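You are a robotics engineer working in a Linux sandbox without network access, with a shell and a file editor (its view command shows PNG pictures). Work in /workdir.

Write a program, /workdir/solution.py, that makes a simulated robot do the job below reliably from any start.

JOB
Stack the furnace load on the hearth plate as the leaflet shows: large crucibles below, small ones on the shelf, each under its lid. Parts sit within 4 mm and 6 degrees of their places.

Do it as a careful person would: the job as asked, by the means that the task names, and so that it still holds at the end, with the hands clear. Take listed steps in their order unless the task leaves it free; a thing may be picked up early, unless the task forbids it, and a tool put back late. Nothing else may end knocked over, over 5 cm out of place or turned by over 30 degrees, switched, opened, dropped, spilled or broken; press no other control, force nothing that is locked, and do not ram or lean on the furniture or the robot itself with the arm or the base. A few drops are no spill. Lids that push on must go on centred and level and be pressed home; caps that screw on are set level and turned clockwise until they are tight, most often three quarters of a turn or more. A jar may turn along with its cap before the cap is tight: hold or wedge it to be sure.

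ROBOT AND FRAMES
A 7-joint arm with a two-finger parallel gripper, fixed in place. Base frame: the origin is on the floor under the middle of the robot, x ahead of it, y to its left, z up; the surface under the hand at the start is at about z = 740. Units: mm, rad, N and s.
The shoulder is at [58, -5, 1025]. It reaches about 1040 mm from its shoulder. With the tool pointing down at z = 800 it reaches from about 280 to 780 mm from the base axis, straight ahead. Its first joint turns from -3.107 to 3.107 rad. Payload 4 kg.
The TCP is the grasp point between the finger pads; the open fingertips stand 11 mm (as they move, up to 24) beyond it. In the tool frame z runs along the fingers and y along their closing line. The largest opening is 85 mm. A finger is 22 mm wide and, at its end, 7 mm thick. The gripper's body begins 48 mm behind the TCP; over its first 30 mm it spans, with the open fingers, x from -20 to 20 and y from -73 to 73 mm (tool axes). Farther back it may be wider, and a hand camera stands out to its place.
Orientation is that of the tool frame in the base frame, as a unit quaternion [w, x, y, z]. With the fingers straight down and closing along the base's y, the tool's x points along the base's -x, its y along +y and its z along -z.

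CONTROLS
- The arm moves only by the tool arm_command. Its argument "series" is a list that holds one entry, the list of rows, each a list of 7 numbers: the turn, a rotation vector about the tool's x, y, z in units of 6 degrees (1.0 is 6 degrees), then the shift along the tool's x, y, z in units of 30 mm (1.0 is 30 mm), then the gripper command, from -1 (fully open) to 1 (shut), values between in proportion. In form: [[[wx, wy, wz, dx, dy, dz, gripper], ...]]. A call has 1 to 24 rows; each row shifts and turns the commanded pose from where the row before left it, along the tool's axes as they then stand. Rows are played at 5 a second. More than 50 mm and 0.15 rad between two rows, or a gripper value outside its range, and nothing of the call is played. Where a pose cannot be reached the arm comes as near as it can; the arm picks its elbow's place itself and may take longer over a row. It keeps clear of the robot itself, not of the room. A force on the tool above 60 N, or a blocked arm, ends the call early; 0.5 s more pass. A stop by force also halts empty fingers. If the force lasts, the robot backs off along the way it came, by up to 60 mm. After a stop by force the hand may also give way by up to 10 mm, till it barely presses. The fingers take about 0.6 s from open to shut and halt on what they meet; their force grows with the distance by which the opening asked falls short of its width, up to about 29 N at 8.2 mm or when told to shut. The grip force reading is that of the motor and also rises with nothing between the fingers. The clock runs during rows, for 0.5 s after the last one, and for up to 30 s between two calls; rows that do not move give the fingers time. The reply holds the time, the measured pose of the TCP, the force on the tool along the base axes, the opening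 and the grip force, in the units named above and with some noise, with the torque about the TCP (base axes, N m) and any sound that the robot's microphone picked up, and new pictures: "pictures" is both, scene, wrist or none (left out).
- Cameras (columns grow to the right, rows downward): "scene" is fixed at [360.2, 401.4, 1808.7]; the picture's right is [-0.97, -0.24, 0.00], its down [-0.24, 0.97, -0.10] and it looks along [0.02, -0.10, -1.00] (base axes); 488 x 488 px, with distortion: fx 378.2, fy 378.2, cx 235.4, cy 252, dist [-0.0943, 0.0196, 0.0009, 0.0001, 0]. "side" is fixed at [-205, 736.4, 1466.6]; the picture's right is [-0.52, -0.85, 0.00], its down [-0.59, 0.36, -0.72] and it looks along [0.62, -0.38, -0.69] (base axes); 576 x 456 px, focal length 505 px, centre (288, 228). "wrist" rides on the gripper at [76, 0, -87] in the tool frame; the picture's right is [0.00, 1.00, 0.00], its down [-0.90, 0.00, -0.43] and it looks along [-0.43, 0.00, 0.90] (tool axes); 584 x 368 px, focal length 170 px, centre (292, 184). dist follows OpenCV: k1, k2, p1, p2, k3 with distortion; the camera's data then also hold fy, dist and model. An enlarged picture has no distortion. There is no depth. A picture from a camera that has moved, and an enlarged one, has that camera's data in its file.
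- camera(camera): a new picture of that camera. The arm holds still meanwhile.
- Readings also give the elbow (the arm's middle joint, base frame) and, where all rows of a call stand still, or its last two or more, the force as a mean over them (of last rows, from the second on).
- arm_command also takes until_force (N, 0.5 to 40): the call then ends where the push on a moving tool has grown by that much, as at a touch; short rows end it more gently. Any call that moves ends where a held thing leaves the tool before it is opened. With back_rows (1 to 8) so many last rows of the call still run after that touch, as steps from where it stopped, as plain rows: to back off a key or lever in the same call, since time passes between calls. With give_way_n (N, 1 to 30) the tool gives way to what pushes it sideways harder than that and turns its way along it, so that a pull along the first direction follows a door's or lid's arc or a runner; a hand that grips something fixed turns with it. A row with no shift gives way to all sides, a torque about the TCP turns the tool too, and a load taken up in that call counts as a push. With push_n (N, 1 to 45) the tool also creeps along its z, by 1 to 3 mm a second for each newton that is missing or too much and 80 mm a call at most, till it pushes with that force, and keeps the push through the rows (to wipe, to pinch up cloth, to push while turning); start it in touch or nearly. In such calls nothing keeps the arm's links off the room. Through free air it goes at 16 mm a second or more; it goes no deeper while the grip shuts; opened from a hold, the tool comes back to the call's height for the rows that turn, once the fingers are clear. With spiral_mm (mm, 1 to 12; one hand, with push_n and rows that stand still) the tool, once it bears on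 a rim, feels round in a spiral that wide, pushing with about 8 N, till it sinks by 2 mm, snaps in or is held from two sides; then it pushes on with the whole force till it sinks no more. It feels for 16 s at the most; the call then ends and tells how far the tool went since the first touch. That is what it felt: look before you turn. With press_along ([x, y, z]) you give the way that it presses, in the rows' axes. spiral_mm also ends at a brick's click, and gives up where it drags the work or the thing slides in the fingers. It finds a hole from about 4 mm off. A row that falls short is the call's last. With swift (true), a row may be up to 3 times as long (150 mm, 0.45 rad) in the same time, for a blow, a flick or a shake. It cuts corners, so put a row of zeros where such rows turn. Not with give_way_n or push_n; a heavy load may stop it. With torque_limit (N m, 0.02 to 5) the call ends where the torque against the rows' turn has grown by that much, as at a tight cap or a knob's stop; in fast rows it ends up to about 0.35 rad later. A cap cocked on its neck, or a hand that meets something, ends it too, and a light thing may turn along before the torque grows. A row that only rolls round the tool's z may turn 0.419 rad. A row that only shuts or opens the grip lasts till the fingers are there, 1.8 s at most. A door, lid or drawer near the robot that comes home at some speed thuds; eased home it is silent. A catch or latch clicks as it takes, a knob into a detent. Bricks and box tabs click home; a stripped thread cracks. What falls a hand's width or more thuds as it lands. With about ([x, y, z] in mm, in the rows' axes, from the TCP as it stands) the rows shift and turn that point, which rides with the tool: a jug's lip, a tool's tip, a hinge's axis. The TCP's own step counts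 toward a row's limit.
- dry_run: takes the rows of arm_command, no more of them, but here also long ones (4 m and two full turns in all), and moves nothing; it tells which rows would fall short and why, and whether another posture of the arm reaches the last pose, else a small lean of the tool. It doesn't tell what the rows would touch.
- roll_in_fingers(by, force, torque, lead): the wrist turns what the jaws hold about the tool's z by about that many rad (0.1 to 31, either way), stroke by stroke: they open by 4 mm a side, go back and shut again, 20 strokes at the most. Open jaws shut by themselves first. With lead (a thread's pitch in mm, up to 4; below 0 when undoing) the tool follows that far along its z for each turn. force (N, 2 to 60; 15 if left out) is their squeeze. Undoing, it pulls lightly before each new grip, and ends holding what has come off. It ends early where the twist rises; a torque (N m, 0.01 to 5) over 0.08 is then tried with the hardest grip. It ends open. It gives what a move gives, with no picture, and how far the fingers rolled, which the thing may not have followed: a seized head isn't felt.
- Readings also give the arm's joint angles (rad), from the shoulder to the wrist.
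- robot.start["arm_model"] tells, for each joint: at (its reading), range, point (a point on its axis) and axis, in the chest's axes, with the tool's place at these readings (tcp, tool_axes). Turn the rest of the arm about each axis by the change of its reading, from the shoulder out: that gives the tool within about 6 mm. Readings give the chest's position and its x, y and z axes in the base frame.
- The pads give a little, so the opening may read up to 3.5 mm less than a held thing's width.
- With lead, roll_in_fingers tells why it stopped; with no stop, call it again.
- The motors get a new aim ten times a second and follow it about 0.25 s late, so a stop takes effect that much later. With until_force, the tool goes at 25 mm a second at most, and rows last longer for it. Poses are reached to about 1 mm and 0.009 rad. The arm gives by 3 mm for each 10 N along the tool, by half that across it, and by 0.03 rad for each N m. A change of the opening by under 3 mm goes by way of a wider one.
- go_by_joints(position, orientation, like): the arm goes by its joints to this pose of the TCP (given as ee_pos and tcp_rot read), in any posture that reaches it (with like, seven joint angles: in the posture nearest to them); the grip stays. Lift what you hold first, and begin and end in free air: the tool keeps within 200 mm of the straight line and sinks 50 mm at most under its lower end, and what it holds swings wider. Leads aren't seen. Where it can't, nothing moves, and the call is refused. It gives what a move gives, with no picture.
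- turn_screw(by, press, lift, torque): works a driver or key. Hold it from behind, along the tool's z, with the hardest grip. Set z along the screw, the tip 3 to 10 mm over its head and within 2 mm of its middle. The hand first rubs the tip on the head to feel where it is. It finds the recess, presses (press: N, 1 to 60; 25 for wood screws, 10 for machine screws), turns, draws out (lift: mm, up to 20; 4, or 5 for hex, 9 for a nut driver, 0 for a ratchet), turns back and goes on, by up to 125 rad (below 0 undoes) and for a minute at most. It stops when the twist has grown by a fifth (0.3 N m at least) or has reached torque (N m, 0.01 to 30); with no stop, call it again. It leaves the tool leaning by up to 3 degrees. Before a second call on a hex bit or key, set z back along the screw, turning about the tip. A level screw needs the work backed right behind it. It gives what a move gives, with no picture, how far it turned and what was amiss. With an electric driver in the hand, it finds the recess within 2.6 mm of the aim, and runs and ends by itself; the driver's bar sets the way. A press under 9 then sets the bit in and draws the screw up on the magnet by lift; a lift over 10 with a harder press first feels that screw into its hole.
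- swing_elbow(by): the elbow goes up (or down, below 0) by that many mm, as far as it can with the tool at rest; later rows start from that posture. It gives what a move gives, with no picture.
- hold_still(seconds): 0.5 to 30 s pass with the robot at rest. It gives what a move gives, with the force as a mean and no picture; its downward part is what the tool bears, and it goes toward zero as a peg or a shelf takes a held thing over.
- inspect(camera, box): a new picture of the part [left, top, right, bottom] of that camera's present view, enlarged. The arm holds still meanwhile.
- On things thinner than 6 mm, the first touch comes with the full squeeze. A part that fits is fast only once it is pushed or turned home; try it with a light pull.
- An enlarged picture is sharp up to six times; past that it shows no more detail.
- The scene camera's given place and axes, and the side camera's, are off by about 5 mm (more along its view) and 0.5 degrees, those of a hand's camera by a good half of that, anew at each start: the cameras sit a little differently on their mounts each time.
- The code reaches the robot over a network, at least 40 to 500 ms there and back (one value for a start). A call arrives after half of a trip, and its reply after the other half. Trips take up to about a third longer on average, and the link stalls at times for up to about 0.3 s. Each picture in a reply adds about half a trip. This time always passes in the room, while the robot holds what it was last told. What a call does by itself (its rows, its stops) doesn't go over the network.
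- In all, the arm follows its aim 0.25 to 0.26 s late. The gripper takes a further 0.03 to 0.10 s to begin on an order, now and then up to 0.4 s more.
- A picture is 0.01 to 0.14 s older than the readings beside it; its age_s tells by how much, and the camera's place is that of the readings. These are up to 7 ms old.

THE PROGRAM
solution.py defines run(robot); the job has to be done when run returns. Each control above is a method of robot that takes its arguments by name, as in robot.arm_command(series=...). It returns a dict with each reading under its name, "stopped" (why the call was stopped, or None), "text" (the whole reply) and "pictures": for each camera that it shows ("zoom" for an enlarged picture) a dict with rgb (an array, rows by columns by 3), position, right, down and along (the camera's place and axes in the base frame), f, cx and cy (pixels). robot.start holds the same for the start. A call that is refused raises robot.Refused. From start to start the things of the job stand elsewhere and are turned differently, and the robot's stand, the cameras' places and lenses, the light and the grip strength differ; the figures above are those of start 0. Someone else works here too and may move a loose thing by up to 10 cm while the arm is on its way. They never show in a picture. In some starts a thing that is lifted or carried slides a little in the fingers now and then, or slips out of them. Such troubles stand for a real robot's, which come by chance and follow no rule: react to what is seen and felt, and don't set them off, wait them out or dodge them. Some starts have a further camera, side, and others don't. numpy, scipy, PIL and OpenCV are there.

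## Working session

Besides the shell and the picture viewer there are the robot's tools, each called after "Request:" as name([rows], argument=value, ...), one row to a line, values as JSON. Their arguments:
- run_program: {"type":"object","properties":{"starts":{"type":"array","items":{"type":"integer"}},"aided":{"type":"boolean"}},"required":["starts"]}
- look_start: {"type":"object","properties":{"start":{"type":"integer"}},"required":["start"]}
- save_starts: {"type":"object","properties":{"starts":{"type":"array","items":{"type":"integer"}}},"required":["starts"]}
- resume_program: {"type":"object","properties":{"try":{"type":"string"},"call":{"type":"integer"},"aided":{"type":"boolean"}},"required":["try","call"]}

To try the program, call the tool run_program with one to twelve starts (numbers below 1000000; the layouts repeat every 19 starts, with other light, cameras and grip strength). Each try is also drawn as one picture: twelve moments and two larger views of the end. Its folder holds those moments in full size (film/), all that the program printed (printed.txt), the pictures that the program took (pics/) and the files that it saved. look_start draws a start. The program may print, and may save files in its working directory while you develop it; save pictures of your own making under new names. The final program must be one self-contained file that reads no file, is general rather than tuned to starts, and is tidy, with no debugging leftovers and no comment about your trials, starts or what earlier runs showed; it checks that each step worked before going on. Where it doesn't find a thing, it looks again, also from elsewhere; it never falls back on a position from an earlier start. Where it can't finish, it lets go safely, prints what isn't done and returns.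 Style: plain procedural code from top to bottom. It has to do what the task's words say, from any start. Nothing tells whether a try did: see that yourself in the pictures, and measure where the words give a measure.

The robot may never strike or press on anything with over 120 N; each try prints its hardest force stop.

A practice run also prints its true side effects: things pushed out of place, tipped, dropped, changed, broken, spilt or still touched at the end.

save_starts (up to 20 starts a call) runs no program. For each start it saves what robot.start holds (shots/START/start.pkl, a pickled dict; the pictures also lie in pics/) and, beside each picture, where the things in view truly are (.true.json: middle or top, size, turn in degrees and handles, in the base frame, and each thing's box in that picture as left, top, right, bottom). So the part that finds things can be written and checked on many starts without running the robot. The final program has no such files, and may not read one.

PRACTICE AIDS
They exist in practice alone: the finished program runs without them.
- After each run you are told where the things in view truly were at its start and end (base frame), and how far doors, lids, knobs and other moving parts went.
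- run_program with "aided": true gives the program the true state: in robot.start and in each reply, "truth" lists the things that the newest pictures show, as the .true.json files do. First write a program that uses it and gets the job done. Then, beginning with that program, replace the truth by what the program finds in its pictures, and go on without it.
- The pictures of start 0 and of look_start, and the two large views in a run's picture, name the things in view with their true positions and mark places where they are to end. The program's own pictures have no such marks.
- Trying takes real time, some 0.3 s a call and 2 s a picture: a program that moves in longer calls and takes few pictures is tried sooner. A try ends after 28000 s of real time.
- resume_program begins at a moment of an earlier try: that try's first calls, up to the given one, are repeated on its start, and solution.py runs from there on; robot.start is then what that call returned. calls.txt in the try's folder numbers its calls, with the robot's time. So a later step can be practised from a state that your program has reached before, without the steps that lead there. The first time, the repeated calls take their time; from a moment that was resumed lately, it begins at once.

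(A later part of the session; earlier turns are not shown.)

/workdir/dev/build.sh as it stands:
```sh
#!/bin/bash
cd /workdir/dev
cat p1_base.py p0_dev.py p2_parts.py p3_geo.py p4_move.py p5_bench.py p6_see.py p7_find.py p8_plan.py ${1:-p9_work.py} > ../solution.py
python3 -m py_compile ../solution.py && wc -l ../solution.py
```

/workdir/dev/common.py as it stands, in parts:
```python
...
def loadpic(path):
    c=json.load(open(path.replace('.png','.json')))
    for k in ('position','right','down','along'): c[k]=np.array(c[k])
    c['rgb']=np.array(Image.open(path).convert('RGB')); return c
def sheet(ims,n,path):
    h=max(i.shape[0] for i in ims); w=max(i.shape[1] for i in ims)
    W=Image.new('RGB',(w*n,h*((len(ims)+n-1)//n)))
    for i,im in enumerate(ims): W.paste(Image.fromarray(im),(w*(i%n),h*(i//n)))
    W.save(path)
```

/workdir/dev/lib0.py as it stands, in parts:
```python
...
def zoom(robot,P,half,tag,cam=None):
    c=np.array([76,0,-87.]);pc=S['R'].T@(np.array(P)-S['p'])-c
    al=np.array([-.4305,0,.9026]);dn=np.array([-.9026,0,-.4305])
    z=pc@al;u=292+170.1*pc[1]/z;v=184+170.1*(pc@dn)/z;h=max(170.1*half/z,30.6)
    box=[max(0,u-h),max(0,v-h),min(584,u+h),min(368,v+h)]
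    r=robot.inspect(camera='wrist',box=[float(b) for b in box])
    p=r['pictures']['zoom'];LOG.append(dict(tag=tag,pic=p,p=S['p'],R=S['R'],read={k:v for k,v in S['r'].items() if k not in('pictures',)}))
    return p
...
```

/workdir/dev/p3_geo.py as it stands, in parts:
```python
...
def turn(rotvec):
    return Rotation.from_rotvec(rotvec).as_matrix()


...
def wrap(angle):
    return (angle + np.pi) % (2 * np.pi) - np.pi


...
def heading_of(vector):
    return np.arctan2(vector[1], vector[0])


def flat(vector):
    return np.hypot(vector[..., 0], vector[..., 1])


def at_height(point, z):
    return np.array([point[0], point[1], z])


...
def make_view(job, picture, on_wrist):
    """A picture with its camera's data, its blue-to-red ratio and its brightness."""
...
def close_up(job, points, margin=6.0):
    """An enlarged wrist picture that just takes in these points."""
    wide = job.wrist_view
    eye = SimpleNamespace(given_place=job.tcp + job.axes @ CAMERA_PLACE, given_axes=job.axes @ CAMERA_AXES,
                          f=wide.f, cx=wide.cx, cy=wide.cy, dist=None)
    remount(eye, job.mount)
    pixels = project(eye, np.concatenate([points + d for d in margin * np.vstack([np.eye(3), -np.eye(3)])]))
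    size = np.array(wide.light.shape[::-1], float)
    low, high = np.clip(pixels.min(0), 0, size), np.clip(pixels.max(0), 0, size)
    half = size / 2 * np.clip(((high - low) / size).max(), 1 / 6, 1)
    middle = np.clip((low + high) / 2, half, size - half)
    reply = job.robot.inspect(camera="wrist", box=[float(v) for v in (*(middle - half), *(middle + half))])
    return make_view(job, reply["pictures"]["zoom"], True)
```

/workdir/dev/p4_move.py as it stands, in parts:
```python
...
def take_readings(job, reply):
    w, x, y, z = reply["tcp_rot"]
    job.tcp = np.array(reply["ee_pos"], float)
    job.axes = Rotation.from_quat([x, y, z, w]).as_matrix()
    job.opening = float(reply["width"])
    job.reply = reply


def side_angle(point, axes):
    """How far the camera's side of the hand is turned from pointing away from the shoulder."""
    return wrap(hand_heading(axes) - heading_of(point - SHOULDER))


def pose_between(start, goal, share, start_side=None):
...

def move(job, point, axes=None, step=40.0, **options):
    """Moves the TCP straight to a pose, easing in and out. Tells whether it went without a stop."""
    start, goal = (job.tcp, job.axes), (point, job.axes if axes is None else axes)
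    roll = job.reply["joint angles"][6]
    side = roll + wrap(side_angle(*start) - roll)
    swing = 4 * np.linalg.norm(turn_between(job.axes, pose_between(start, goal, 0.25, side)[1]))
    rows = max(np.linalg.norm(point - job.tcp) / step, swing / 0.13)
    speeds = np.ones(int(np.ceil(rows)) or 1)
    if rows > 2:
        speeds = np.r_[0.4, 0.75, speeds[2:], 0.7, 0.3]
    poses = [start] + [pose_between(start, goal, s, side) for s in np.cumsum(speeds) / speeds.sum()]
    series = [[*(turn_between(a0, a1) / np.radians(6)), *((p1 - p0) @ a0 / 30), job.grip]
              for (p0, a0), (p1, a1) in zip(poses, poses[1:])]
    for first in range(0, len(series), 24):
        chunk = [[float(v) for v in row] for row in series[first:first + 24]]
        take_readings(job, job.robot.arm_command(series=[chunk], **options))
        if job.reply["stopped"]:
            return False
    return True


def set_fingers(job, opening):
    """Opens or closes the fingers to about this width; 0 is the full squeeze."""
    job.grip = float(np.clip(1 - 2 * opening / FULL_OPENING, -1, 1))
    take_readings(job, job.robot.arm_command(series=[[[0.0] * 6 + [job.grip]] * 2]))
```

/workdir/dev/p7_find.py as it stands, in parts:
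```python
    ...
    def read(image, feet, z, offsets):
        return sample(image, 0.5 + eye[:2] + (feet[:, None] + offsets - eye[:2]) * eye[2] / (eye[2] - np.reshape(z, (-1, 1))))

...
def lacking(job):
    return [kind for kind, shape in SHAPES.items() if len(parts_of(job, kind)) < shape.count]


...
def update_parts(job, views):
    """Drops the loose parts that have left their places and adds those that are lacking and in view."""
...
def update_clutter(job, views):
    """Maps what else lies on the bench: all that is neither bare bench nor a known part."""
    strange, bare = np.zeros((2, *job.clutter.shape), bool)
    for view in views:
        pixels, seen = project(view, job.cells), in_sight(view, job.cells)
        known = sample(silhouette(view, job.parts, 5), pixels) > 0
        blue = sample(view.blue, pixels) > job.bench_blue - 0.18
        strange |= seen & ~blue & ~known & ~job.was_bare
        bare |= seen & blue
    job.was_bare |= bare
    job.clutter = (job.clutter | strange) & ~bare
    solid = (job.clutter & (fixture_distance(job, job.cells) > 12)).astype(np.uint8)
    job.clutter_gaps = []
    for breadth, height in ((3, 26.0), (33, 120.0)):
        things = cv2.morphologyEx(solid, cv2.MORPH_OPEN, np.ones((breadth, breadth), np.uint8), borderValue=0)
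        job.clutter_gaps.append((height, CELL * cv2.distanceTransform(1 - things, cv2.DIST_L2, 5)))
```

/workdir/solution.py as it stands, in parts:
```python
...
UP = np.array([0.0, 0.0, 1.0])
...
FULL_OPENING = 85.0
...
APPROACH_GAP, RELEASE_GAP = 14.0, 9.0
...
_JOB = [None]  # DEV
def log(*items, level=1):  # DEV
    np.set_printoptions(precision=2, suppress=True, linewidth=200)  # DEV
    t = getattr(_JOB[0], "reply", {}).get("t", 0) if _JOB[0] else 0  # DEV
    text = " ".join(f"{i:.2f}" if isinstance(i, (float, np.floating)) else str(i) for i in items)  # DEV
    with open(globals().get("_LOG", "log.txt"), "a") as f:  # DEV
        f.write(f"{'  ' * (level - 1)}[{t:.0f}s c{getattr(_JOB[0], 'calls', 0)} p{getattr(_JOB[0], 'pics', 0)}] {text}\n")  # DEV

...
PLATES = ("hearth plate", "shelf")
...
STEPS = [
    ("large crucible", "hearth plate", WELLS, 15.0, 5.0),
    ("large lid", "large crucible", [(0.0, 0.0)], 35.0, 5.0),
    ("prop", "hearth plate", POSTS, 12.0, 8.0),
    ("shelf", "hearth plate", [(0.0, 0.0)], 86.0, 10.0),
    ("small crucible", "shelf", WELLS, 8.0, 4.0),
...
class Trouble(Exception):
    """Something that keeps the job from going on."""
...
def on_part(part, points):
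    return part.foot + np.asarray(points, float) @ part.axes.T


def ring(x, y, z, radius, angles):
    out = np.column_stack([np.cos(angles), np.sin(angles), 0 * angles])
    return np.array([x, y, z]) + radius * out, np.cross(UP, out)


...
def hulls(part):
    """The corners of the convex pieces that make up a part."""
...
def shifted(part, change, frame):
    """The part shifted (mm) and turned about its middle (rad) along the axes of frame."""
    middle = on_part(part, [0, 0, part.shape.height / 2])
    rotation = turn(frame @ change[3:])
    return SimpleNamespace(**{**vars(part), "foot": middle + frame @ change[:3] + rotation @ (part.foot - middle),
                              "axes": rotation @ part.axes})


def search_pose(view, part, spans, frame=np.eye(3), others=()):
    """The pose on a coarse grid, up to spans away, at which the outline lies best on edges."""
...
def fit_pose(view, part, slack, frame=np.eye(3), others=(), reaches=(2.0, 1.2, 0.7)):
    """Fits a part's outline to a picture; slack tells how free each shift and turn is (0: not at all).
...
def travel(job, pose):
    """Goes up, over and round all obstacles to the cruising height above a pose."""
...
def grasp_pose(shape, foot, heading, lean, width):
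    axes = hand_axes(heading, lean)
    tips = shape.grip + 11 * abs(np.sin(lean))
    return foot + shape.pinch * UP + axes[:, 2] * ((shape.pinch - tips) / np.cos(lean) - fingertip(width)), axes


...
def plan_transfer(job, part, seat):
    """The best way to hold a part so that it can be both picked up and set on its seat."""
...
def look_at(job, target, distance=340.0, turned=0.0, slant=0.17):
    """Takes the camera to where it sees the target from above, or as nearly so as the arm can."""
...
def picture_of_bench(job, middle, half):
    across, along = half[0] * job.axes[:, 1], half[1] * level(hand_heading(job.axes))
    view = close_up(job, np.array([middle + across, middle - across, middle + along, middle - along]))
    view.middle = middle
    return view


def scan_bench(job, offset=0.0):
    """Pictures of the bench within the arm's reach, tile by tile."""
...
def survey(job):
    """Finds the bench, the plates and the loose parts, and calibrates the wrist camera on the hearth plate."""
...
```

```bash
cd /workdir/dev; wc -l p[0-9]_*.py; grep -c '^def ' ../solution.py; grep '^def ' ../solution.py | sort | uniq -d
python3 - <<'EOF'
s=open('p7_find.py').read()
s=s.replace("CELL * cv2.distanceTransform(1 - things, cv2.DIST_L2, 5)))","CELL * cv2.distanceTransform(1 - things, cv2.DIST_L2, 5).clip(0, 99)))")
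open('p7_find.py','w').write(s)
s=open('p3_geo.py').read()
s=s.replace("""    return make_view(job, reply["pictures"]["zoom"], True)""","""    job.calls, job.pics = getattr(job, "calls", 0) + 1, getattr(job, "pics", 0) + 1  # DEV
    return make_view(job, reply["pictures"]["zoom"], True)""")
open('p3_geo.py','w').write(s)
s=open('p4_move.py').read()
s=s.replace("""    job.reply = reply
""","""    job.reply = reply
    job.calls = getattr(job, "calls", -1) + 1  # DEV
    if reply.get("stopped") or "out of reach" in reply.get("text", "") or "sound" in reply.get("text", ""):  # DEV
        log("REPLY", reply.get("stopped"), "|", [x for x in reply["text"].split("\\n") if ":" not in x[:16] or "sound" in x])  # DEV
    if job.load:
        job.load.foot, job.load.axes = job.tcp + job.axes @ job.load_foot, job.axes @ job.load_axes
""")
s=s.replace('''def move(job, point, axes=None, step=40.0, **options):
    """Moves the TCP straight to a pose, easing in and out. Tells whether it went without a stop."""''','''def move(job, point, axes=None, step=40.0, settle=False, **options):
    """Moves the TCP straight to a pose, easing in and out. Tells whether it went without a stop."""''')
s=s.replace('''    for first in range(0, len(series), 24):''','''    series += [[0.0] * 6 + [job.grip]] * settle
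    for first in range(0, len(series), 24):''')
open('p4_move.py','w').write(s)
EOF
cat > p9_work.py <<'EOF'
# ---------------------------------------------------------------- picking up

def hold(job, part, tcp, axes):
    """Notes where the part sits in the hand, given the hand's pose that goes with the part's."""
    job.load, job.load_foot, job.load_axes = part, (part.foot - tcp) @ axes, axes.T @ part.axes


def adopt(part, fitted):
    part.foot, part.axes = fitted.foot, fitted.axes


def look_around(job, point):
    """A picture of the bench round a point; tells whether all loose parts there are as they were known."""
    before = {part.identity for part in job.parts}
    update_parts(job, [picture_of_bench(job, at_height(point, job.table), (170, 110))])
    return before == {part.identity for part in job.parts}


def search_for(job, kind, attempt):
    """Looks for a part that is lacking: round the hand first, then all over the bench."""
    set_fingers(job, FULL_OPENING)
    middle = at_height(job.tcp, job.table)
    for turned in (0.0, 1.2, -1.2):
        if kind in lacking(job) and look_at(job, middle, 300.0, turned):
            update_parts(job, [picture_of_bench(job, middle, (250, 160))])
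    if kind in lacking(job):
        update_parts(job, scan_bench(job, 35.0 * (attempt % 3)))


def locate(job, view, part, span):
    """Fits a standing part to a picture, up to span away from where it was thought to be."""
    turning = span / 150 if part.kind in PLATES else 0
    found = search_pose(view, part, (span, span, 0, 0, 0, turning), others=job.parts)
    found, support = fit_pose(view, found, (3, 3, 0.2, 0, 0, turning), others=job.parts)
    log("locate", part.kind, found.foot - part.foot, support, level=2)  # DEV
    if support > 0.55:
        adopt(part, found)
    return support > 0.55


def pick_up(job, plan):
    """Takes a last look at the part from just above it, grips it and checks the grip."""
    part, shape = plan.part, plan.part.shape
    heading = heading_of(part.axes[:, 0])
    tcp, axes = grasp_pose(shape, part.foot, plan.pick, plan.lean, plan.width)
    above = shape.height - shape.grip + 10
    if not move(job, tcp + above * UP, axes, settle=True):
        return False
    view = close_up(job, np.concatenate(hulls(part)), 12.0)
    if not locate(job, view, part, 6.0):
        return False
    turned = wrap(heading_of(part.axes[:, 0]) - heading)
    tcp, axes = grasp_pose(shape, part.foot, plan.pick + turned, plan.lean, plan.width)
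    bias = view.tcp - job.tcp
    move(job, tcp - bias + (above - 7) * UP, axes)
    if not move(job, tcp - bias + 4 * UP, axes, until_force=5.0):
        return False
    move(job, tcp - bias)
    log("grip at", (job.tcp + bias - tcp) @ axes, "bias", bias, level=2)  # DEV
    set_fingers(job, 0.0)
    log("width", job.opening, job.reply["grasp_force"], np.array(job.reply["contact_force"]), level=2)  # DEV
    if not -4.5 < job.opening - plan.width < 2.5:
        set_fingers(job, plan.width + APPROACH_GAP)
        return False
    hold(job, part, job.tcp + bias, job.axes)
    job.load_foot[1] = 0.0
    job.load_width = job.opening
    move(job, job.tcp + 14 * UP, step=7.0)
    return True


# ---------------------------------------------------------------- setting down

def seat_foot(seat):
    return on_part(seat.support, seat.offset)


def still_held(job):
    return job.opening > job.load_width - 2.5


def see_load(job, view, spans):
    """Measures how the load sits in the fingers. Tells whether it was seen there."""
    load = job.load
    load.foot, load.axes = view.tcp + view.tool_axes @ job.load_foot, view.tool_axes @ job.load_axes
    slack = (2, 0.5, 1, 0.01, 0.06, 0.01 * (load.kind in PLATES))
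    found, support = fit_pose(view, load, slack, view.tool_axes)
    if support < 0.75:
        found, support = max((found, support), fit_pose(view, search_pose(view, load, spans, view.tool_axes), slack, view.tool_axes),
                             key=lambda fit: fit[1])
    log("load", (found.foot - load.foot) @ view.tool_axes, "tilt", found.axes[:, 2] @ view.tool_axes * [1, 1, 0] * 57.3, "y", (found.foot - view.tcp) @ view.tool_axes[:, 1], support, level=2)  # DEV
    if support > 0.5:
        adopt(load, found)
        hold(job, load, view.tcp, view.tool_axes)
    return support > 0.5


def see_load_and_seat(job, seat, span):
    """One picture of both the load and what it is to go on. Returns the picture if both were seen."""
    rim = ring(*seat_foot(seat) + seat.depth * UP, job.load.shape.radius + span, np.arange(8) * np.pi / 4)[0]
    view = close_up(job, np.concatenate([*hulls(job.load), *([] if job.load.kind in PLATES else [rim])]), 8.0)
    seen = see_load(job, view, (6, 0, 6, 0, 0.2, 0))
    return view if locate(job, view, seat.support, span) and seen else None


def aim(job, seat, height, bias):
    """The hand's pose that stands the load upright at this height above its seat."""
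    load_axes = job.axes @ job.load_axes
    correction = np.cross(load_axes[:, 2], seat.support.axes[:, 2])
    if job.load.kind in PLATES:
        correction += wrap(heading_of(job.hearth.axes[:, 0]) - heading_of(load_axes[:, 0])) * UP
    axes = turn(correction) @ job.axes
    return seat_foot(seat) + height * UP - axes @ job.load_foot - bias, axes


def set_down(job, plan):
    """Carries the load to its seat, lines it up by sight and lowers it until it stands."""
    seat = plan.seat
    pose = grasp_pose(job.load.shape, seat_foot(seat), plan.place, plan.lean, plan.width)
    if not travel(job, pose) or not still_held(job):
        return False
    see_load_and_seat(job, seat, 6.0)
    move(job, *aim(job, seat, seat.depth + 16, 0.0), settle=True)
    for attempt in range(4):
        view = see_load_and_seat(job, seat, 3.0)
        if not still_held(job):
            return False
        take_readings(job, job.robot.hold_still(seconds=0.5))
        bias = view.tcp - job.tcp if view else np.zeros(3)
        if view:
            hold(job, shifted(job.load, np.zeros(6), np.eye(3)), job.tcp, job.axes)
        for height in (9.0, 5.0, 3.0, 2.0, 1.5, 1.2):
            tcp, axes = aim(job, seat, seat.depth + height, bias)
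            miss = flat(job.load.foot + bias - seat_foot(seat))
            log("miss", height, job.load.foot + bias - seat_foot(seat), level=2)  # DEV
            if height < 2.5 and miss < 0.35:
                break
            move(job, *((tcp, axes) if height > 6 else (seat_foot(seat) + (seat.depth + height) * UP - bias + job.tcp - job.load.foot,)))
        drop = (job.load.foot + bias - seat_foot(seat))[2] + 3.0
        move(job, job.tcp - drop * UP, step=0.8, until_force=4.0)
        left = job.load.foot + bias - seat_foot(seat)
        log("down", left, np.array(job.reply["contact_force"]), job.reply["stopped"], level=2)  # DEV
        if left[2] < 1.8:
            return True
        move(job, job.tcp + 16 * UP, settle=True)
    return False


def release(job, plan):
    """Opens the fingers, backs away and checks by sight that the part sits on its seat."""
    part, seat = job.load, plan.seat
    job.load = None
    part.foot, part.axes = seat_foot(seat), seat.support.axes
    set_fingers(job, plan.width + RELEASE_GAP)
    move(job, job.tcp + (part.shape.height - part.shape.grip + 12) * UP, step=15.0, settle=True)
    view = close_up(job, np.concatenate(hulls(part)), 10.0)
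    found, support = fit_pose(view, part, (2, 2, 2, 0.03, 0.03, 0.02 * (part.kind in PLATES)), others=job.parts)
    log("seated", part.kind, found.foot - part.foot, "tilt", found.axes[:2, 2] * 57.3, support)  # DEV
    locate(job, view, part, 2.0)
    part.seat = seat


def stack(job, kind, seats):
    """Fetches parts of one kind until all these seats are filled."""
    for attempt in range(4 * len(seats) + 4):
        free = [seat for seat in seats if all(part.seat is not seat for part in job.parts)]
        if not free:
            return
        if kind in lacking(job):
            search_for(job, kind, attempt)
        loose = sorted((part for part in parts_of(job, kind) if part.seat is None), key=lambda p: flat(p.foot - job.tcp))
        plan = next((plan for part in loose for plan in [plan_transfer(job, part, free[0])] if plan.merit > 0), None)
        if plan is None:
            continue
        log("PLAN", kind, plan.part.foot, "lean", plan.lean, "merits", np.array(plan.dev), "headings", np.degrees([plan.pick, plan.place]))  # DEV
        set_fingers(job, plan.width + APPROACH_GAP)
        travel(job, grasp_pose(plan.part.shape, plan.part.foot, plan.pick, plan.lean, plan.width))
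        if not look_around(job, plan.part.foot):
            continue
        if not pick_up(job, plan):
            travel(job, (job.tcp, job.axes))
            look_around(job, plan.part.foot)
            continue
        if not set_down(job, plan):
            raise Trouble(f"a {kind} could not be set down")
        release(job, plan)
    raise Trouble(f"not every {kind} is in its place")


def run(robot):
    job = SimpleNamespace(robot=robot, grip=-1.0, mount=np.zeros(6), table=740.0, parts=[], hearth=None, load=None)
    _JOB[0] = job  # DEV
    take_readings(job, robot.start)
    try:
        survey(job)
        import pickle  # DEV
        pickle.dump({k: v for k, v in vars(job).items() if k not in ("robot", "reply")}, open("job.pkl", "wb"))  # DEV
        for kind, support_kind, places, rise, depth in STEPS:
            stack(job, kind, [SimpleNamespace(support=support, offset=(x, y, rise), depth=depth)
                              for support in parts_of(job, support_kind) for x, y in places])
        print("The furnace load is stacked.")
    except Trouble as trouble:
        print("Not done:", trouble)
    travel(job, (job.tcp + 60 * UP, job.axes))
EOF
python3 - <<'EOF'
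s=open('/workdir/dev/p9_work.py').read()
s=s.replace("""        if view:
            hold(job, shifted(job.load, np.zeros(6), np.eye(3)), job.tcp, job.axes)
""","""        if view:
            job.load_foot, job.load_axes = (job.axes.T @ view.tool_axes @ part for part in (job.load_foot, job.load_axes))
            job.load.foot = job.tcp + job.axes @ job.load_foot
""")
open('/workdir/dev/p9_work.py','w').write(s)
EOF
./build.sh
```

```text
    9 p0_dev.py
   25 p1_base.py
   50 p2_parts.py
  131 p3_geo.py
   51 p4_move.py
   74 p5_bench.py
  236 p6_see.py
  166 p7_find.py
  140 p7_old.py
  207 p8_plan.py
   12 p9_survey.py
 1101 total
77
1161 ../solution.py
```

Request:
run_program(starts=[5,9])

```text
start 5: the program ran to its end; ended at 645 s after 582 calls; force stops 0; side effects: none; picture: runs/006_start5/film.png
truly, at the start (base frame, mm): hearth plate middle [385.0, 429.0, 750.0], turned -49.0 degrees; furnace shelf middle [290.0, 305.0, 754.0], turned -38.0 degrees; shelf prop middle [347.0, 630.0, 782.0], turned 89.0 degrees; shelf prop middle [338.0, 691.0, 782.0], turned -68.0 degrees; shelf prop middle [417.0, 189.0, 782.0], turned 162.0 degrees; large crucible middle [174.0, 388.0, 760.0], turned 120.0 degrees; large crucible lid middle [202.0, 461.0, 750.0], turned 139.0 degrees; large crucible middle [171.0, 530.0, 760.0], turned 31.0 degrees; large crucible lid middle [130.0, 449.0, 750.0], turned 53.0 degrees; large crucible middle [266.0, 506.0, 760.0], turned 45.0 degrees; large crucible lid middle [302.0, 574.0, 750.0], turned -179.0 degrees; large crucible middle [267.0, 634.0, 760.0], turned 40.0 degrees; large crucible lid middle [225.0, 590.0, 750.0], turned 44.0 degrees; small crucible middle [429.0, 90.0, 758.0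], turned -91.0 degrees; small crucible lid middle [501.0, 333.0, 750.0], turned -91.0 degrees; small crucible middle [468.0, 258.0, 758.0], turned -14.0 degrees
truly, at the end (base frame, mm): hearth plate middle [385.0, 429.0, 750.0], turned -49.0 degrees; furnace shelf middle [385.0, 429.0, 840.0], turned -49.0 degrees; shelf prop middle [364.0, 516.0, 794.0], turned 120.0 degrees; shelf prop middle [437.0, 369.0, 794.0], turned -98.0 degrees; shelf prop middle [301.0, 462.0, 794.0], turned -108.0 degrees; large crucible middle [341.0, 432.0, 772.0], turned 105.0 degrees; large crucible lid middle [383.0, 385.0, 800.0], turned 107.0 degrees; large crucible middle [382.0, 383.0, 772.0], turned 31.0 degrees; large crucible lid middle [432.0, 429.0, 800.0], turned 23.0 degrees; large crucible middle [388.0, 475.0, 772.0], turned -1.0 degrees; large crucible lid middle [341.0, 432.0, 796.0], turned -179.0 degrees; large crucible middle [430.0, 427.0, 772.0], turned 77.0 degrees; large crucible lid middle [390.0, 476.0, 800.0], turned 28.0 degrees; small crucible middle [383.0, 385.0, 849.0], turned -62.0 degrees; small crucible lid middle [432.0, 428.0, 871.0], turned -2.0 degrees; small crucible middle [431.0, 427.0, 849.0], turned 1.0 degrees
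The furnace load is stacked.

start 9: the program ran to its end; ended at 736 s after 637 calls; force stops 0; side effects: none; picture: runs/006_start9/film.png
truly, at the start (base frame, mm): hearth plate middle [525.0, 378.0, 750.0], turned -46.0 degrees; furnace shelf middle [413.0, 238.0, 754.0], turned -48.0 degrees; shelf prop middle [594.0, 452.0, 782.0], turned 116.0 degrees; shelf prop middle [863.0, 338.0, 782.0], turned 179.0 degrees; shelf prop middle [518.0, 161.0, 782.0], turned -70.0 degrees; large crucible middle [408.0, 459.0, 760.0], turned 139.0 degrees; large crucible lid middle [333.0, 409.0, 750.0], turned 85.0 degrees; large crucible middle [416.0, 621.0, 760.0], turned -170.0 degrees; large crucible lid middle [222.0, 419.0, 750.0], turned -106.0 degrees; large crucible middle [385.0, 517.0, 760.0], turned -126.0 degrees; large crucible lid middle [472.0, 558.0, 750.0], turned 49.0 degrees; large crucible middle [341.0, 555.0, 760.0], turned 58.0 degrees; large crucible lid middle [281.0, 487.0, 750.0], turned 168.0 degrees; small crucible middle [642.0, 233.0, 758.0], turned -173.0 degrees; small crucible lid middle [695.0, 309.0, 750.0], turned -34.0 degrees; small crucible middle [705.0, 238.0, 758.0], turned -47.0 degrees
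truly, at the end (base frame, mm): hearth plate middle [525.0, 378.0, 750.0], turned -46.0 degrees; furnace shelf middle [526.0, 378.0, 840.0], turned -45.0 degrees; shelf prop middle [499.0, 465.0, 794.0], turned 161.0 degrees; shelf prop middle [440.0, 405.0, 794.0], turned -91.0 degrees; shelf prop middle [582.0, 321.0, 794.0], turned -56.0 degrees; large crucible middle [527.0, 424.0, 772.0], turned 79.0 degrees; large crucible lid middle [482.0, 381.0, 800.0], turned 71.0 degrees; large crucible middle [481.0, 379.0, 772.0], turned 176.0 degrees; large crucible lid middle [527.0, 425.0, 800.0], turned -141.0 degrees; large crucible middle [569.0, 378.0, 772.0], turned 116.0 degrees; large crucible lid middle [570.0, 378.0, 800.0], turned 20.0 degrees; large crucible middle [524.0, 333.0, 772.0], turned 2.0 degrees; large crucible lid middle [524.0, 333.0, 796.0], turned 137.0 degrees; small crucible middle [528.0, 424.0, 849.0], turned -143.0 degrees; small crucible lid middle [527.0, 425.0, 871.0], turned 11.0 degrees; small crucible middle [480.0, 377.0, 849.0], turned -19.0 degrees
The furnace load is stacked.
```

```bash
cd /workdir/runs/006_start5; grep -v "spot \|travel" log.txt | cut -c1-170 | head -150
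```

```text
[25s c20 p10] plate hearth plate [385.13 428.3  740.97] 0.92 [np.float64(0.7049180327868853), np.float64(1.0)]
[40s c28 p14] plate shelf [290.92 304.55 740.47] 0.94 [np.float64(1.0), np.float64(0.7457627118644068)]
[40s c28 p14] found small crucible [469.86 257.34 740.  ] 0.99
[40s c28 p14] found large crucible [173.92 387.1  740.  ] 0.98
[40s c28 p14] found large crucible [172.07 529.77 740.  ] 0.97
[40s c28 p14] found large crucible [268.31 505.47 740.  ] 0.96
[40s c28 p14] found small crucible [381.4 589.3 740. ] 0.95
[40s c28 p14] found large lid [202.29 461.08 740.  ] 0.94
[40s c28 p14] found small crucible [695.55 241.18 740.  ] 0.90
[40s c28 p14] found small lid [614.48 328.58 740.  ] 0.87
[40s c28 p14] found large crucible [268.49 633.   740.  ] 0.84
[40s c28 p14] found small lid [504.19 332.77 740.  ] 0.83
[40s c28 p14] found small lid [509.85 469.48 740.  ] 0.81
[40s c28 p14] found large lid [131.34 447.91 740.  ] 0.79
[40s c28 p14] found small crucible [429.04  88.81 740.  ] 0.77
[40s c28 p14] found small lid [596.93 239.21 740.  ] 0.77
[40s c28 p14] found large lid [226.04 588.1  740.  ] 0.73
[40s c28 p14] found large lid [303.99 571.6  740.  ] 0.71
[40s c28 p14] found prop [418.65 187.68 740.  ] 0.69
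[40s c28 p14] found prop [339.55 690.42 740.  ] 0.62
[40s c28 p14] found prop [349.29 628.54 740.  ] 0.61
[40s c28 p14] calibrated [ 1.23 -1.29  1.16 -1.   -5.51 -0.08] [385.01 429.02 739.47] 0.50
[40s c28 p14] plate shelf [290.85 305.42 738.88] 0.94 [np.float64(1.0), np.float64(0.7457627118644068)]
[40s c28 p14] found small crucible [468.83 258.43 739.47] 0.99
[40s c28 p14] found large crucible [171.55 530.66 739.47] 0.96
[40s c28 p14] found large lid [202.23 461.9  739.47] 0.94
[40s c28 p14] found large crucible [173.95 388.12 739.47] 0.94
[40s c28 p14] found large crucible [266.9  506.89 739.47] 0.93
[40s c28 p14] found small crucible [381.29 590.27 739.47] 0.92
[40s c28 p14] found small crucible [696.15 241.77 739.47] 0.90
[40s c28 p14] found small lid [613.29 330.5  739.47] 0.87
[40s c28 p14] found large crucible [267.51 634.49 739.47] 0.86
[40s c28 p14] found small lid [503.08 333.41 739.47] 0.82
[40s c28 p14] found small lid [508.53 471.29 739.47] 0.81
[40s c28 p14] found large lid [130.77 449.43 739.47] 0.79
[40s c28 p14] found small crucible [428.92  90.19 739.47] 0.76
[40s c28 p14] found large lid [225.95 589.75 739.47] 0.75
[40s c28 p14] found small lid [595.61 241.87 739.47] 0.71
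[40s c28 p14] found large lid [303.65 575.   739.47] 0.67
[40s c28 p14] found prop [338.97 691.41 739.47] 0.66
[40s c28 p14] found prop [348.44 629.99 739.47] 0.64
[40s c28 p14] found prop [417.9  189.24 739.47] 0.58
[40s c28 p14] PLAN large crucible [266.9  506.89 739.47] lean 0.00 merits [11.65 12.04] headings [105.  60.]
  [60s c33 p16] locate large crucible [-0.43 -0.95 -0.2 ] 0.93
  [63s c36 p16] grip at [ 0.2   0.46 -1.12] bias [0.16 0.66 0.46]
  [64s c37 p16] width 37.70 36.20 [ 0.  -1.4  2.7]
  [69s c41 p17] load [-0.63  0.19  0.3 ] tilt [ 0.57 -0.07 -0.  ] y 0.19 0.84
  [69s c41 p17] locate hearth plate [ 0.08 -0.38 -0.11] 0.93
  [70s c43 p18] load [ 0.08 -0.01 -0.1 ] tilt [ 0.58 -0.06 -0.  ] y 0.18 0.85
  [70s c43 p18] locate hearth plate [-0.35 -0.1  -0.07] 0.91
  [72s c44 p18] miss 9.00 [ 1.24  0.4  20.41]
  [73s c45 p18] miss 5.00 [-0.36 -1.1  13.61]
  [73s c46 p18] miss 3.00 [-0.53  0.01 10.71]
  [74s c47 p18] miss 2.00 [-0.19  0.34  8.11]
  [75s c48 p18] miss 1.50 [-0.09  0.34  7.21]
  [76s c49 p18] miss 1.20 [-0.09 -0.56  6.21]
[79s c51 p18] REPLY stopped in row 11: the force on the tool changed by as much as was asked; the commanded pose now lies on the row's line, as far along as the tool got 
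  [79s c51 p18] down [0.01 0.24 1.61] [-0.8 -0.2 -1.1] stopped in row 11: the force on the tool changed by as much as was asked; the commanded pose now lies on the row's 
[82s c54 p19] seated large crucible [-0.07  0.59 -3.53] tilt [0.23 0.49] 0.93
  [82s c54 p19] locate large crucible [ 0.66  2.5  -0.28] 0.54
[82s c54 p19] PLAN large crucible [267.51 634.49 739.47] lean 0.00 merits [11.21 11.78] headings [45. 75.]
  [88s c60 p21] locate large crucible [-8.26  7.27  0.01] 0.06
[90s c63 p22] gone large crucible [267.51 634.49 739.47]
[90s c63 p22] found large crucible [291.22 700.31 739.47] 0.90
[90s c63 p22] PLAN large crucible [291.22 700.31 739.47] lean 0.24 merits [10.47 11.76] headings [30. 75.]
  [94s c68 p24] locate large crucible [ 0.02 -0.09 -0.38] 0.88
  [97s c71 p24] grip at [ 0.34  0.4  -1.11] bias [ 0.32  0.46 -0.23]
  [99s c72 p24] width 36.80 36.10 [ 0.1  0.2 -0.3]
  [104s c76 p25] load [-0.76  0.19  0.27] tilt [14.2  -0.19 -0.  ] y 0.19 0.83
  [104s c76 p25] locate hearth plate [0.58 0.57 0.08] 0.86
  [106s c78 p26] load [-0.   -0.01  0.07] tilt [14.14 -0.16 -0.  ] y 0.19 0.87
  [106s c78 p26] locate hearth plate [0.78 0.49 0.05] 0.56
  [107s c79 p26] miss 9.00 [ 1.8   0.63 22.88]
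  [108s c80 p26] miss 5.00 [-0.43 -0.22 13.87]
  [108s c81 p26] miss 3.00 [-0.3  -0.07  8.87]
  [109s c82 p26] miss 2.00 [ 0.9  -0.27  7.37]
  [110s c83 p26] miss 1.50 [-0.5  -0.07  7.17]
  [111s c84 p26] miss 1.20 [-0.3  -0.07  7.27]
[113s c85 p26] REPLY stopped in row 8: the force on the tool changed by as much as was asked; the commanded pose now lies on the row's line, as far along as the tool got 
  [113s c85 p26] down [0.33 0.08 3.77] [-0.1 -0.5  0.2] stopped in row 8: the force on the tool changed by as much as was asked; the commanded pose now lies on the row's 
  [114s c87 p27] load [-0.01 -0.11  0.04] tilt [14.16 -0.15 -0.  ] y 0.19 0.84
  [114s c87 p27] locate hearth plate [-1.02 -0.25  0.2 ] 0.67
  [115s c88 p27] miss 9.00 [ 1.18 -0.12 20.15]
  [116s c89 p27] miss 5.00 [-0.47  1.46 13.96]
  [117s c90 p27] miss 3.00 [ 1.43 -0.14  9.16]
  [118s c91 p27] miss 2.00 [-0.67 -0.94  7.76]
  [118s c92 p27] miss 1.50 [0.53 0.16 7.56]
  [119s c93 p27] miss 1.20 [-1.07  0.16  6.06]
  [124s c95 p27] down [ 0.82  0.04 -1.15] [-0.7 -1.2  0.3] None
[127s c98 p28] seated large crucible [ 0.1   0.05 -4.08] tilt [0.07 0.5 ] 0.88
  [127s c98 p28] locate large crucible [ 0.24  1.33 -0.23] 0.54
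[127s c98 p28] PLAN large crucible [173.95 388.12 739.47] lean 0.00 merits [12.04 12.07] headings [75. 60.]
  [133s c104 p30] locate large crucible [ 0.25 -0.07 -0.36] 0.84
  [136s c107 p30] grip at [-0.19 -0.49 -0.15] bias [ 0.47  0.9  -0.07]
  [137s c108 p30] width 37.30 37.00 [0.4 0.3 1.2]
  [142s c112 p31] load [-0.59  0.12  0.54] tilt [ 0.47  0.06 -0.  ] y 0.12 0.86
  [142s c112 p31] locate hearth plate [ 0.13 -0.53 -0.28] 0.98
  [143s c114 p32] load [-1.18 -0.    3.23] tilt [-0.72  0.13 -0.  ] y 0.12 0.76
  [143s c114 p32] locate hearth plate [-0.14 -0.3  -0.08] 0.96
  [144s c115 p32] miss 9.00 [ 1.11 -3.26 15.43]
  [145s c116 p32] miss 5.00 [-0.24  0.64 13.35]
  [146s c117 p32] miss 3.00 [-0.28  1.01 10.35]
  [147s c118 p32] miss 2.00 [-1.38  0.21  6.95]
  [148s c119 p32] miss 1.50 [0.22 0.21 7.75]
[151s c120 p32] REPLY stopped in row 12: the force on the tool changed by as much as was asked; the commanded pose now lies on the row's line, as far along as the tool go
  [151s c120 p32] down [0.62 1.81 0.95] [-0.1 -0.8  0.6] stopped in row 12: the force on the tool changed by as much as was asked; the commanded pose now lies on the row'
[154s c123 p33] seated large crucible [-0.05 -1.36 -3.61] tilt [0.23 0.45] 0.93
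  [154s c123 p33] locate large crucible [ 0.77  0.49 -0.28] 0.52
[154s c123 p33] PLAN large crucible [171.55 530.66 739.47] lean 0.00 merits [12.06 11.8 ] headings [75. 75.]
  [159s c129 p35] locate large crucible [-0.36 -0.69 -0.31] 0.82
  [162s c132 p35] grip at [1.27 0.04 0.42] bias [0.46 0.28 0.02]
  [164s c133 p35] width 37.10 36.90 [0.2 0.2 0.2]
  [168s c137 p36] load [-1.17  0.27  0.85] tilt [ 0.7  -0.26 -0.  ] y 0.27 0.80
  [168s c137 p36] locate hearth plate [-0.23  0.37  0.09] 1.00
  [170s c139 p37] load [-1.25  0.05  3.22] tilt [-0.48 -0.18 -0.  ] y 0.32 0.75
  [170s c139 p37] locate hearth plate [ 0.16 -0.35 -0.04] 0.92
  [171s c140 p37] miss 9.00 [ 1.55 -2.51 18.76]
  [172s c141 p37] miss 5.00 [ 0.64  0.05 14.57]
  [173s c142 p37] miss 3.00 [-0.76  0.45  9.17]
  [174s c143 p37] miss 2.00 [-0.66  0.45  8.17]
  [174s c144 p37] miss 1.50 [0.24 0.35 6.67]
  [175s c145 p37] miss 1.20 [1.56 0.07 6.46]
[179s c147 p37] REPLY stopped in row 11: the force on the tool changed by as much as was asked; the commanded pose now lies on the row's line, as far along as the tool go
  [179s c147 p37] down [-0.23 -0.5   0.08] [ 0.  -1.4  0. ] stopped in row 11: the force on the tool changed by as much as was asked; the commanded pose now lies on the r
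[182s c150 p38] seated large crucible [ 0.08 -1.24 -3.52] tilt [0.09 0.58] 0.95
  [182s c150 p38] locate large crucible [ 0.29  1.02 -0.28] 0.56
[182s c150 p38] PLAN large lid [202.23 461.9  739.47] lean 0.00 merits [12.07  9.11] headings [75. 45.]
  [188s c156 p40] locate large lid [-0.03 -1.25 -0.21] 0.73
  [190s c159 p40] grip at [ 0.57 -0.47 -0.61] bias [0.69 0.42 0.26]
  [191s c160 p40] width 12.90 37.00 [0.2 0.6 0. ]
  [196s c164 p41] load [-0.92  0.08  1.04] tilt [ 1.29 -0.04 -0.  ] y 0.08 0.98
  [196s c164 p41] locate large crucible [ 0.22 -1.21 -0.14] 0.71
  [197s c166 p42] load [-0.38 -0.11  0.51] tilt [ 1.67  0.21 -0.  ] y -0.02 0.93
  [197s c166 p42] locate large crucible [ 0.28  0.49 -0.08] 0.65
  [198s c167 p42] miss 9.00 [ 0.27 -0.31 22.13]
  [199s c168 p42] miss 5.00 [ 0.09 -0.1  15.52]
  [200s c169 p42] miss 3.00 [ 0.43 -0.06  8.92]
  [201s c170 p42] miss 2.00 [0.53 0.04 8.02]
  [201s c171 p42] miss 1.50 [-0.54  0.37  6.42]
  [202s c172 p42] miss 1.20 [-0.37  0.4   6.62]
[206s c174 p42] REPLY stopped in row 13: the force on the tool changed by as much as was asked; the commanded pose now lies on the row's line, as far along as the tool go
  [206s c174 p42] down [0.3  0.67 0.32] [0.  0.  0.7] stopped in row 13: the force on the tool changed by as much as was asked; the commanded pose now lies on the row's l
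[208s c177 p43] seated large lid [-1.63 -0.04 -0.68] tilt [ 2.48 -1.01] 0.68
  [208s c177 p43] locate large lid [-0.84 -0.09 -0.03] 0.53
[208s c177 p43] PLAN large lid [303.65 575.   739.47] lean 0.00 merits [12.01  9.14] headings [60. 60.]
  [214s c183 p45] locate large lid [-1.54 -1.74 -0.16] 0.81
  [217s c186 p45] grip at [ 0.11 -0.81  1.28] bias [0.57 0.66 0.11]
  [218s c187 p45] width 13.20 36.90 [ 0.8 -0.2  0.8]
  [223s c191 p46] load [-0.99  0.02  1.54] tilt [ 0.81  0.11 -0.  ] y 0.02 0.92
  [223s c191 p46] locate large crucible [ 0.63  0.34 -0.13] 0.70
```

View /workdir/runs/006_start5/film.png

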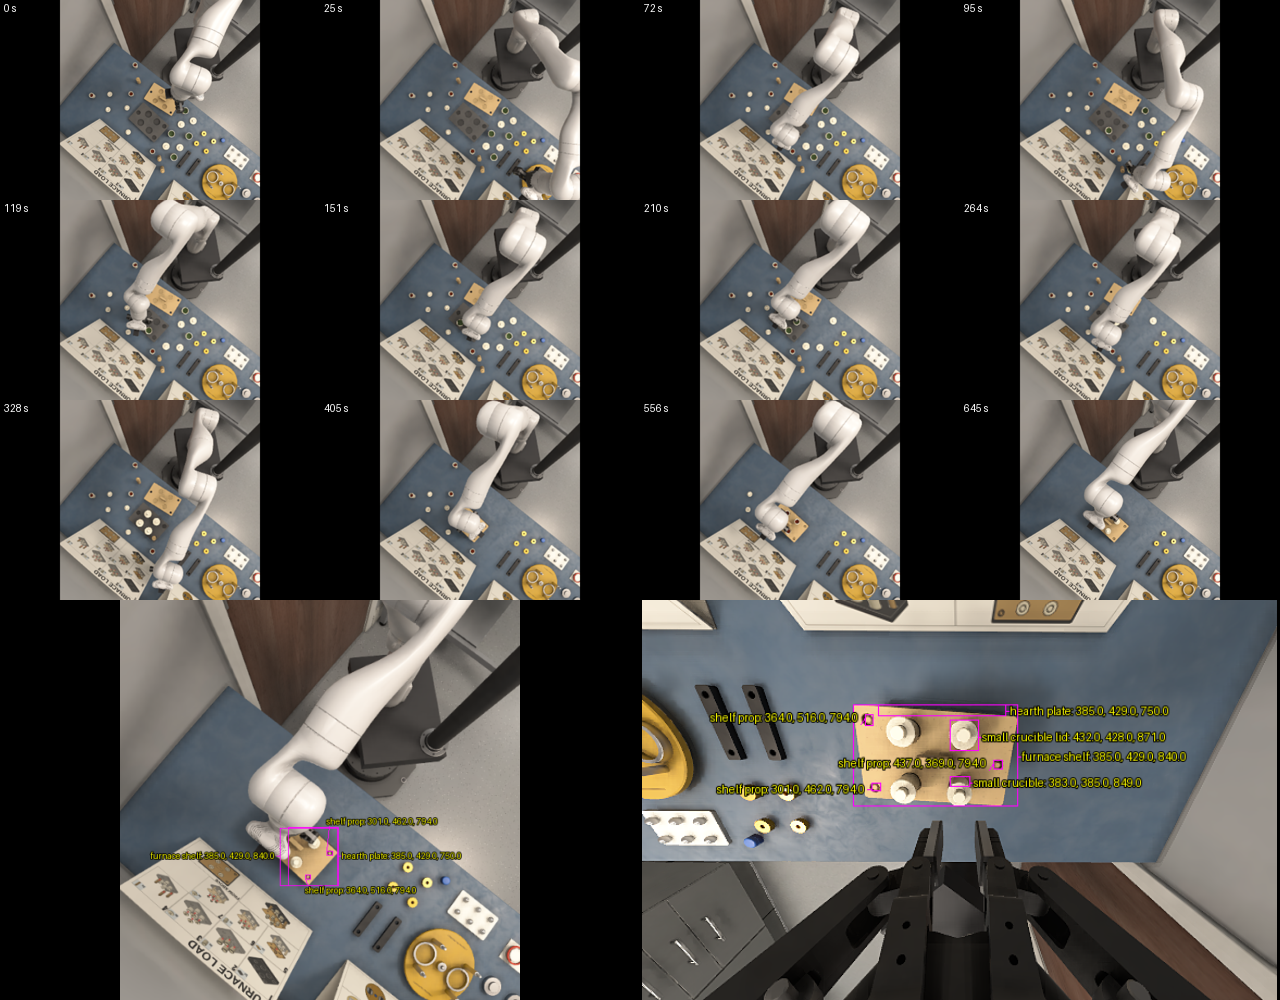

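```bash
cd /workdir/dev; python3 -c "
import common,glob
f=sorted(glob.glob('../runs/006_start5/pics/*zoom.png'))
print(len(f),f[:2])
common.sheet([common.loadpic(f[i-1])['rgb'] for i in (16,17,18,26,27,28,40,42,43)],3,'/tmp/a.png')
"; grep -v "spot \|travel\|miss\|REPLY\|found\|grip at" ../runs/006_start5/log.txt | cut -c1-110 | awk '/PLAN prop/{p++} p>=3' | head -60
```

```text
119 ['../runs/006_start5/pics/003_zoom.png', '../runs/006_start5/pics/005_zoom.png']
[347s c308 p68] PLAN prop [417.9  189.24 739.47] lean 0.00 merits [12.08 11.4 ] headings [ 30. 120.]
  [352s c313 p70] locate prop [-0.67 -0.21  0.24] 0.91
  [357s c317 p70] width 21.80 37.00 [0.4 1.4 0.5]
  [363s c321 p71] load [-0.68 -0.47  0.53] tilt [ 0.27  0.69 -0.  ] y -0.47 0.80
  [363s c321 p71] locate hearth plate [ 0.99  0.87 -0.06] 0.74
  [364s c323 p72] load [0.05 0.07 0.17] tilt [ 0.18  0.62 -0.  ] y -0.40 0.76
  [364s c323 p72] locate hearth plate [0.3  0.05 0.04] 0.85
  [374s c331 p72] down [ 0.45  0.25 -0.78] [-0.6  0.   0.5] stopped in row 17: the force on the tool changed b
[378s c334 p73] seated prop [0.14 0.73 1.39] tilt [-0.02  0.39] 0.83
  [378s c334 p73] locate prop [0.31 0.72 0.06] 0.83
[378s c334 p73] PLAN shelf [290.85 305.42 739.47] lean 0.00 merits [10.67 11.14] headings [141.54 131.19]
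  [383s c340 p75] locate shelf [ 0.13  0.02 -0.51] 0.96
  [387s c344 p75] width 12.30 37.00 [ 0.5 -0.8  0.9]
  [392s c349 p76] load [ 0.24 -0.09 -0.22] tilt [-0.07  0.28 -0.  ] y -0.09 0.98
  [392s c349 p76] locate hearth plate [0. 0. 0.] 0.00
  [394s c351 p77] load [ 0.01  0.03 -0.03] tilt [-0.07  0.34 -0.  ] y -0.06 0.98
  [394s c351 p77] locate hearth plate [0. 0. 0.] 0.00
  [404s c359 p77] down [-0.63  0.26 -0.9 ] [ 0.  -0.4 -0.8] None
[407s c362 p78] seated shelf [-0.02  0.61 -0.98] tilt [-0.2   0.19] 0.99
  [407s c362 p78] locate shelf [-0.04  0.63 -0.83] 0.99
[407s c362 p78] PLAN small crucible [381.29 590.27 739.47] lean 0.00 merits [11.05 12.04] headings [60. 60.]
  [414s c368 p80] locate small crucible [-0.6  -0.16 -0.07] 0.97
  [418s c372 p80] width 26.00 36.60 [-0.4  0.1  0.8]
  [423s c376 p81] load [0.24 0.02 0.31] tilt [ 0.73  0.34 -0.  ] y 0.02 0.86
  [423s c376 p81] locate shelf [-0.33 -0.15 -0.24] 0.91
  [424s c378 p82] load [ 0.07 -0.05 -0.06] tilt [ 0.7   0.45 -0.  ] y -0.03 0.90
  [424s c378 p82] locate shelf [-0.26 -0.03 -0.09] 0.79
  [433s c386 p82] down [-0.34  0.96 -2.2 ] [-0.2  0.   2.6] None
[436s c389 p83] seated small crucible [-0.14  0.81 -1.74] tilt [0.21 0.37] 0.88
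  [436s c389 p83] locate small crucible [ 0.36  1.83 -0.24] 0.86
[436s c389 p83] PLAN small crucible [468.83 258.43 739.47] lean 0.00 merits [12.07 12.05] headings [30. 45.]
  [443s c395 p85] locate small crucible [-1.41  0.15 -0.1 ] 0.90
  [447s c399 p85] width 26.60 36.70 [-1.  -0.5 -0.1]
  [452s c403 p86] load [-0.26 -0.03  0.22] tilt [ 0.4   0.39 -0.  ] y -0.03 0.85
  [452s c403 p86] locate shelf [ 0.38 -0.04 -0.04] 0.91
  [453s c405 p87] load [-0.02  0.01  0.05] tilt [ 0.41  0.37 -0.  ] y -0.01 0.91
  [453s c405 p87] locate shelf [-0.15  0.11 -0.24] 0.89
  [462s c413 p87] down [ 0.56 -0.14 -2.14] [-0.2 -0.4  1.2] None
[465s c416 p88] seated small crucible [ 0.89 -0.28 -1.52] tilt [0.22 0.35] 0.95
  [465s c416 p88] locate small crucible [ 1.58  0.48 -0.23] 0.91
[465s c416 p88] PLAN small crucible [696.15 241.77 739.47] lean 0.00 merits [11.03 11.95] headings [15. 45.]
  [472s c423 p90] locate small crucible [-0.92  0.19 -0.05] 0.91
  [477s c427 p90] width 26.90 37.10 [0.7 0.7 0.6]
  [482s c431 p91] load [-0.53  0.23  0.59] tilt [ 0.19 -0.16 -0.  ] y 0.23 0.85
  [482s c431 p91] locate shelf [ 0.03 -0.16  0.09] 0.98
  [484s c433 p92] load [-0.   -0.03  0.  ] tilt [ 0.23 -0.11 -0.  ] y 0.20 0.87
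  [484s c433 p92] locate shelf [-0.29 -0.14  0.  ] 0.84
  [491s c438 p92] down [-1.37  0.2  -2.13] [0.7 0.3 0.5] stopped in row 15: the force on the tool changed by a
[494s c441 p93] seated small crucible [-1.1   0.71 -1.37] tilt [0.16 0.4 ] 0.96
  [494s c441 p93] locate small crucible [-0.5   1.44 -0.21] 0.91
[494s c441 p93] PLAN small crucible [428.92  90.19 739.47] lean 0.00 merits [11.63 12.04] headings [15. 45.]
  [501s c447 p95] locate small crucible [-0.46  0.2  -0.12] 0.94
  [505s c451 p95] width 25.70 37.10 [0.  0.  1.2]
  [510s c455 p96] load [-0.59 -0.07  0.18] tilt [ 0.94  0.52 -0.  ] y -0.07 0.78
  [510s c455 p96] locate shelf [ 0.13  0.04 -0.03] 1.00
  [511s c457 p97] load [-0.11  0.02  0.23] tilt [ 0.88  0.51 -0.  ] y -0.04 0.86
  [511s c457 p97] locate shelf [-0.   -0.05  0.02] 0.92
  [519s c462 p97] down [ 1.6   0.3  -1.98] [-1.3 -0.9  2.9] None
[522s c465 p98] seated small crucible [ 1.21  0.37 -1.75] tilt [0.34 0.4 ] 0.88
  [522s c465 p98] locate small crucible [ 2.05  1.32 -0.21] 0.85
```

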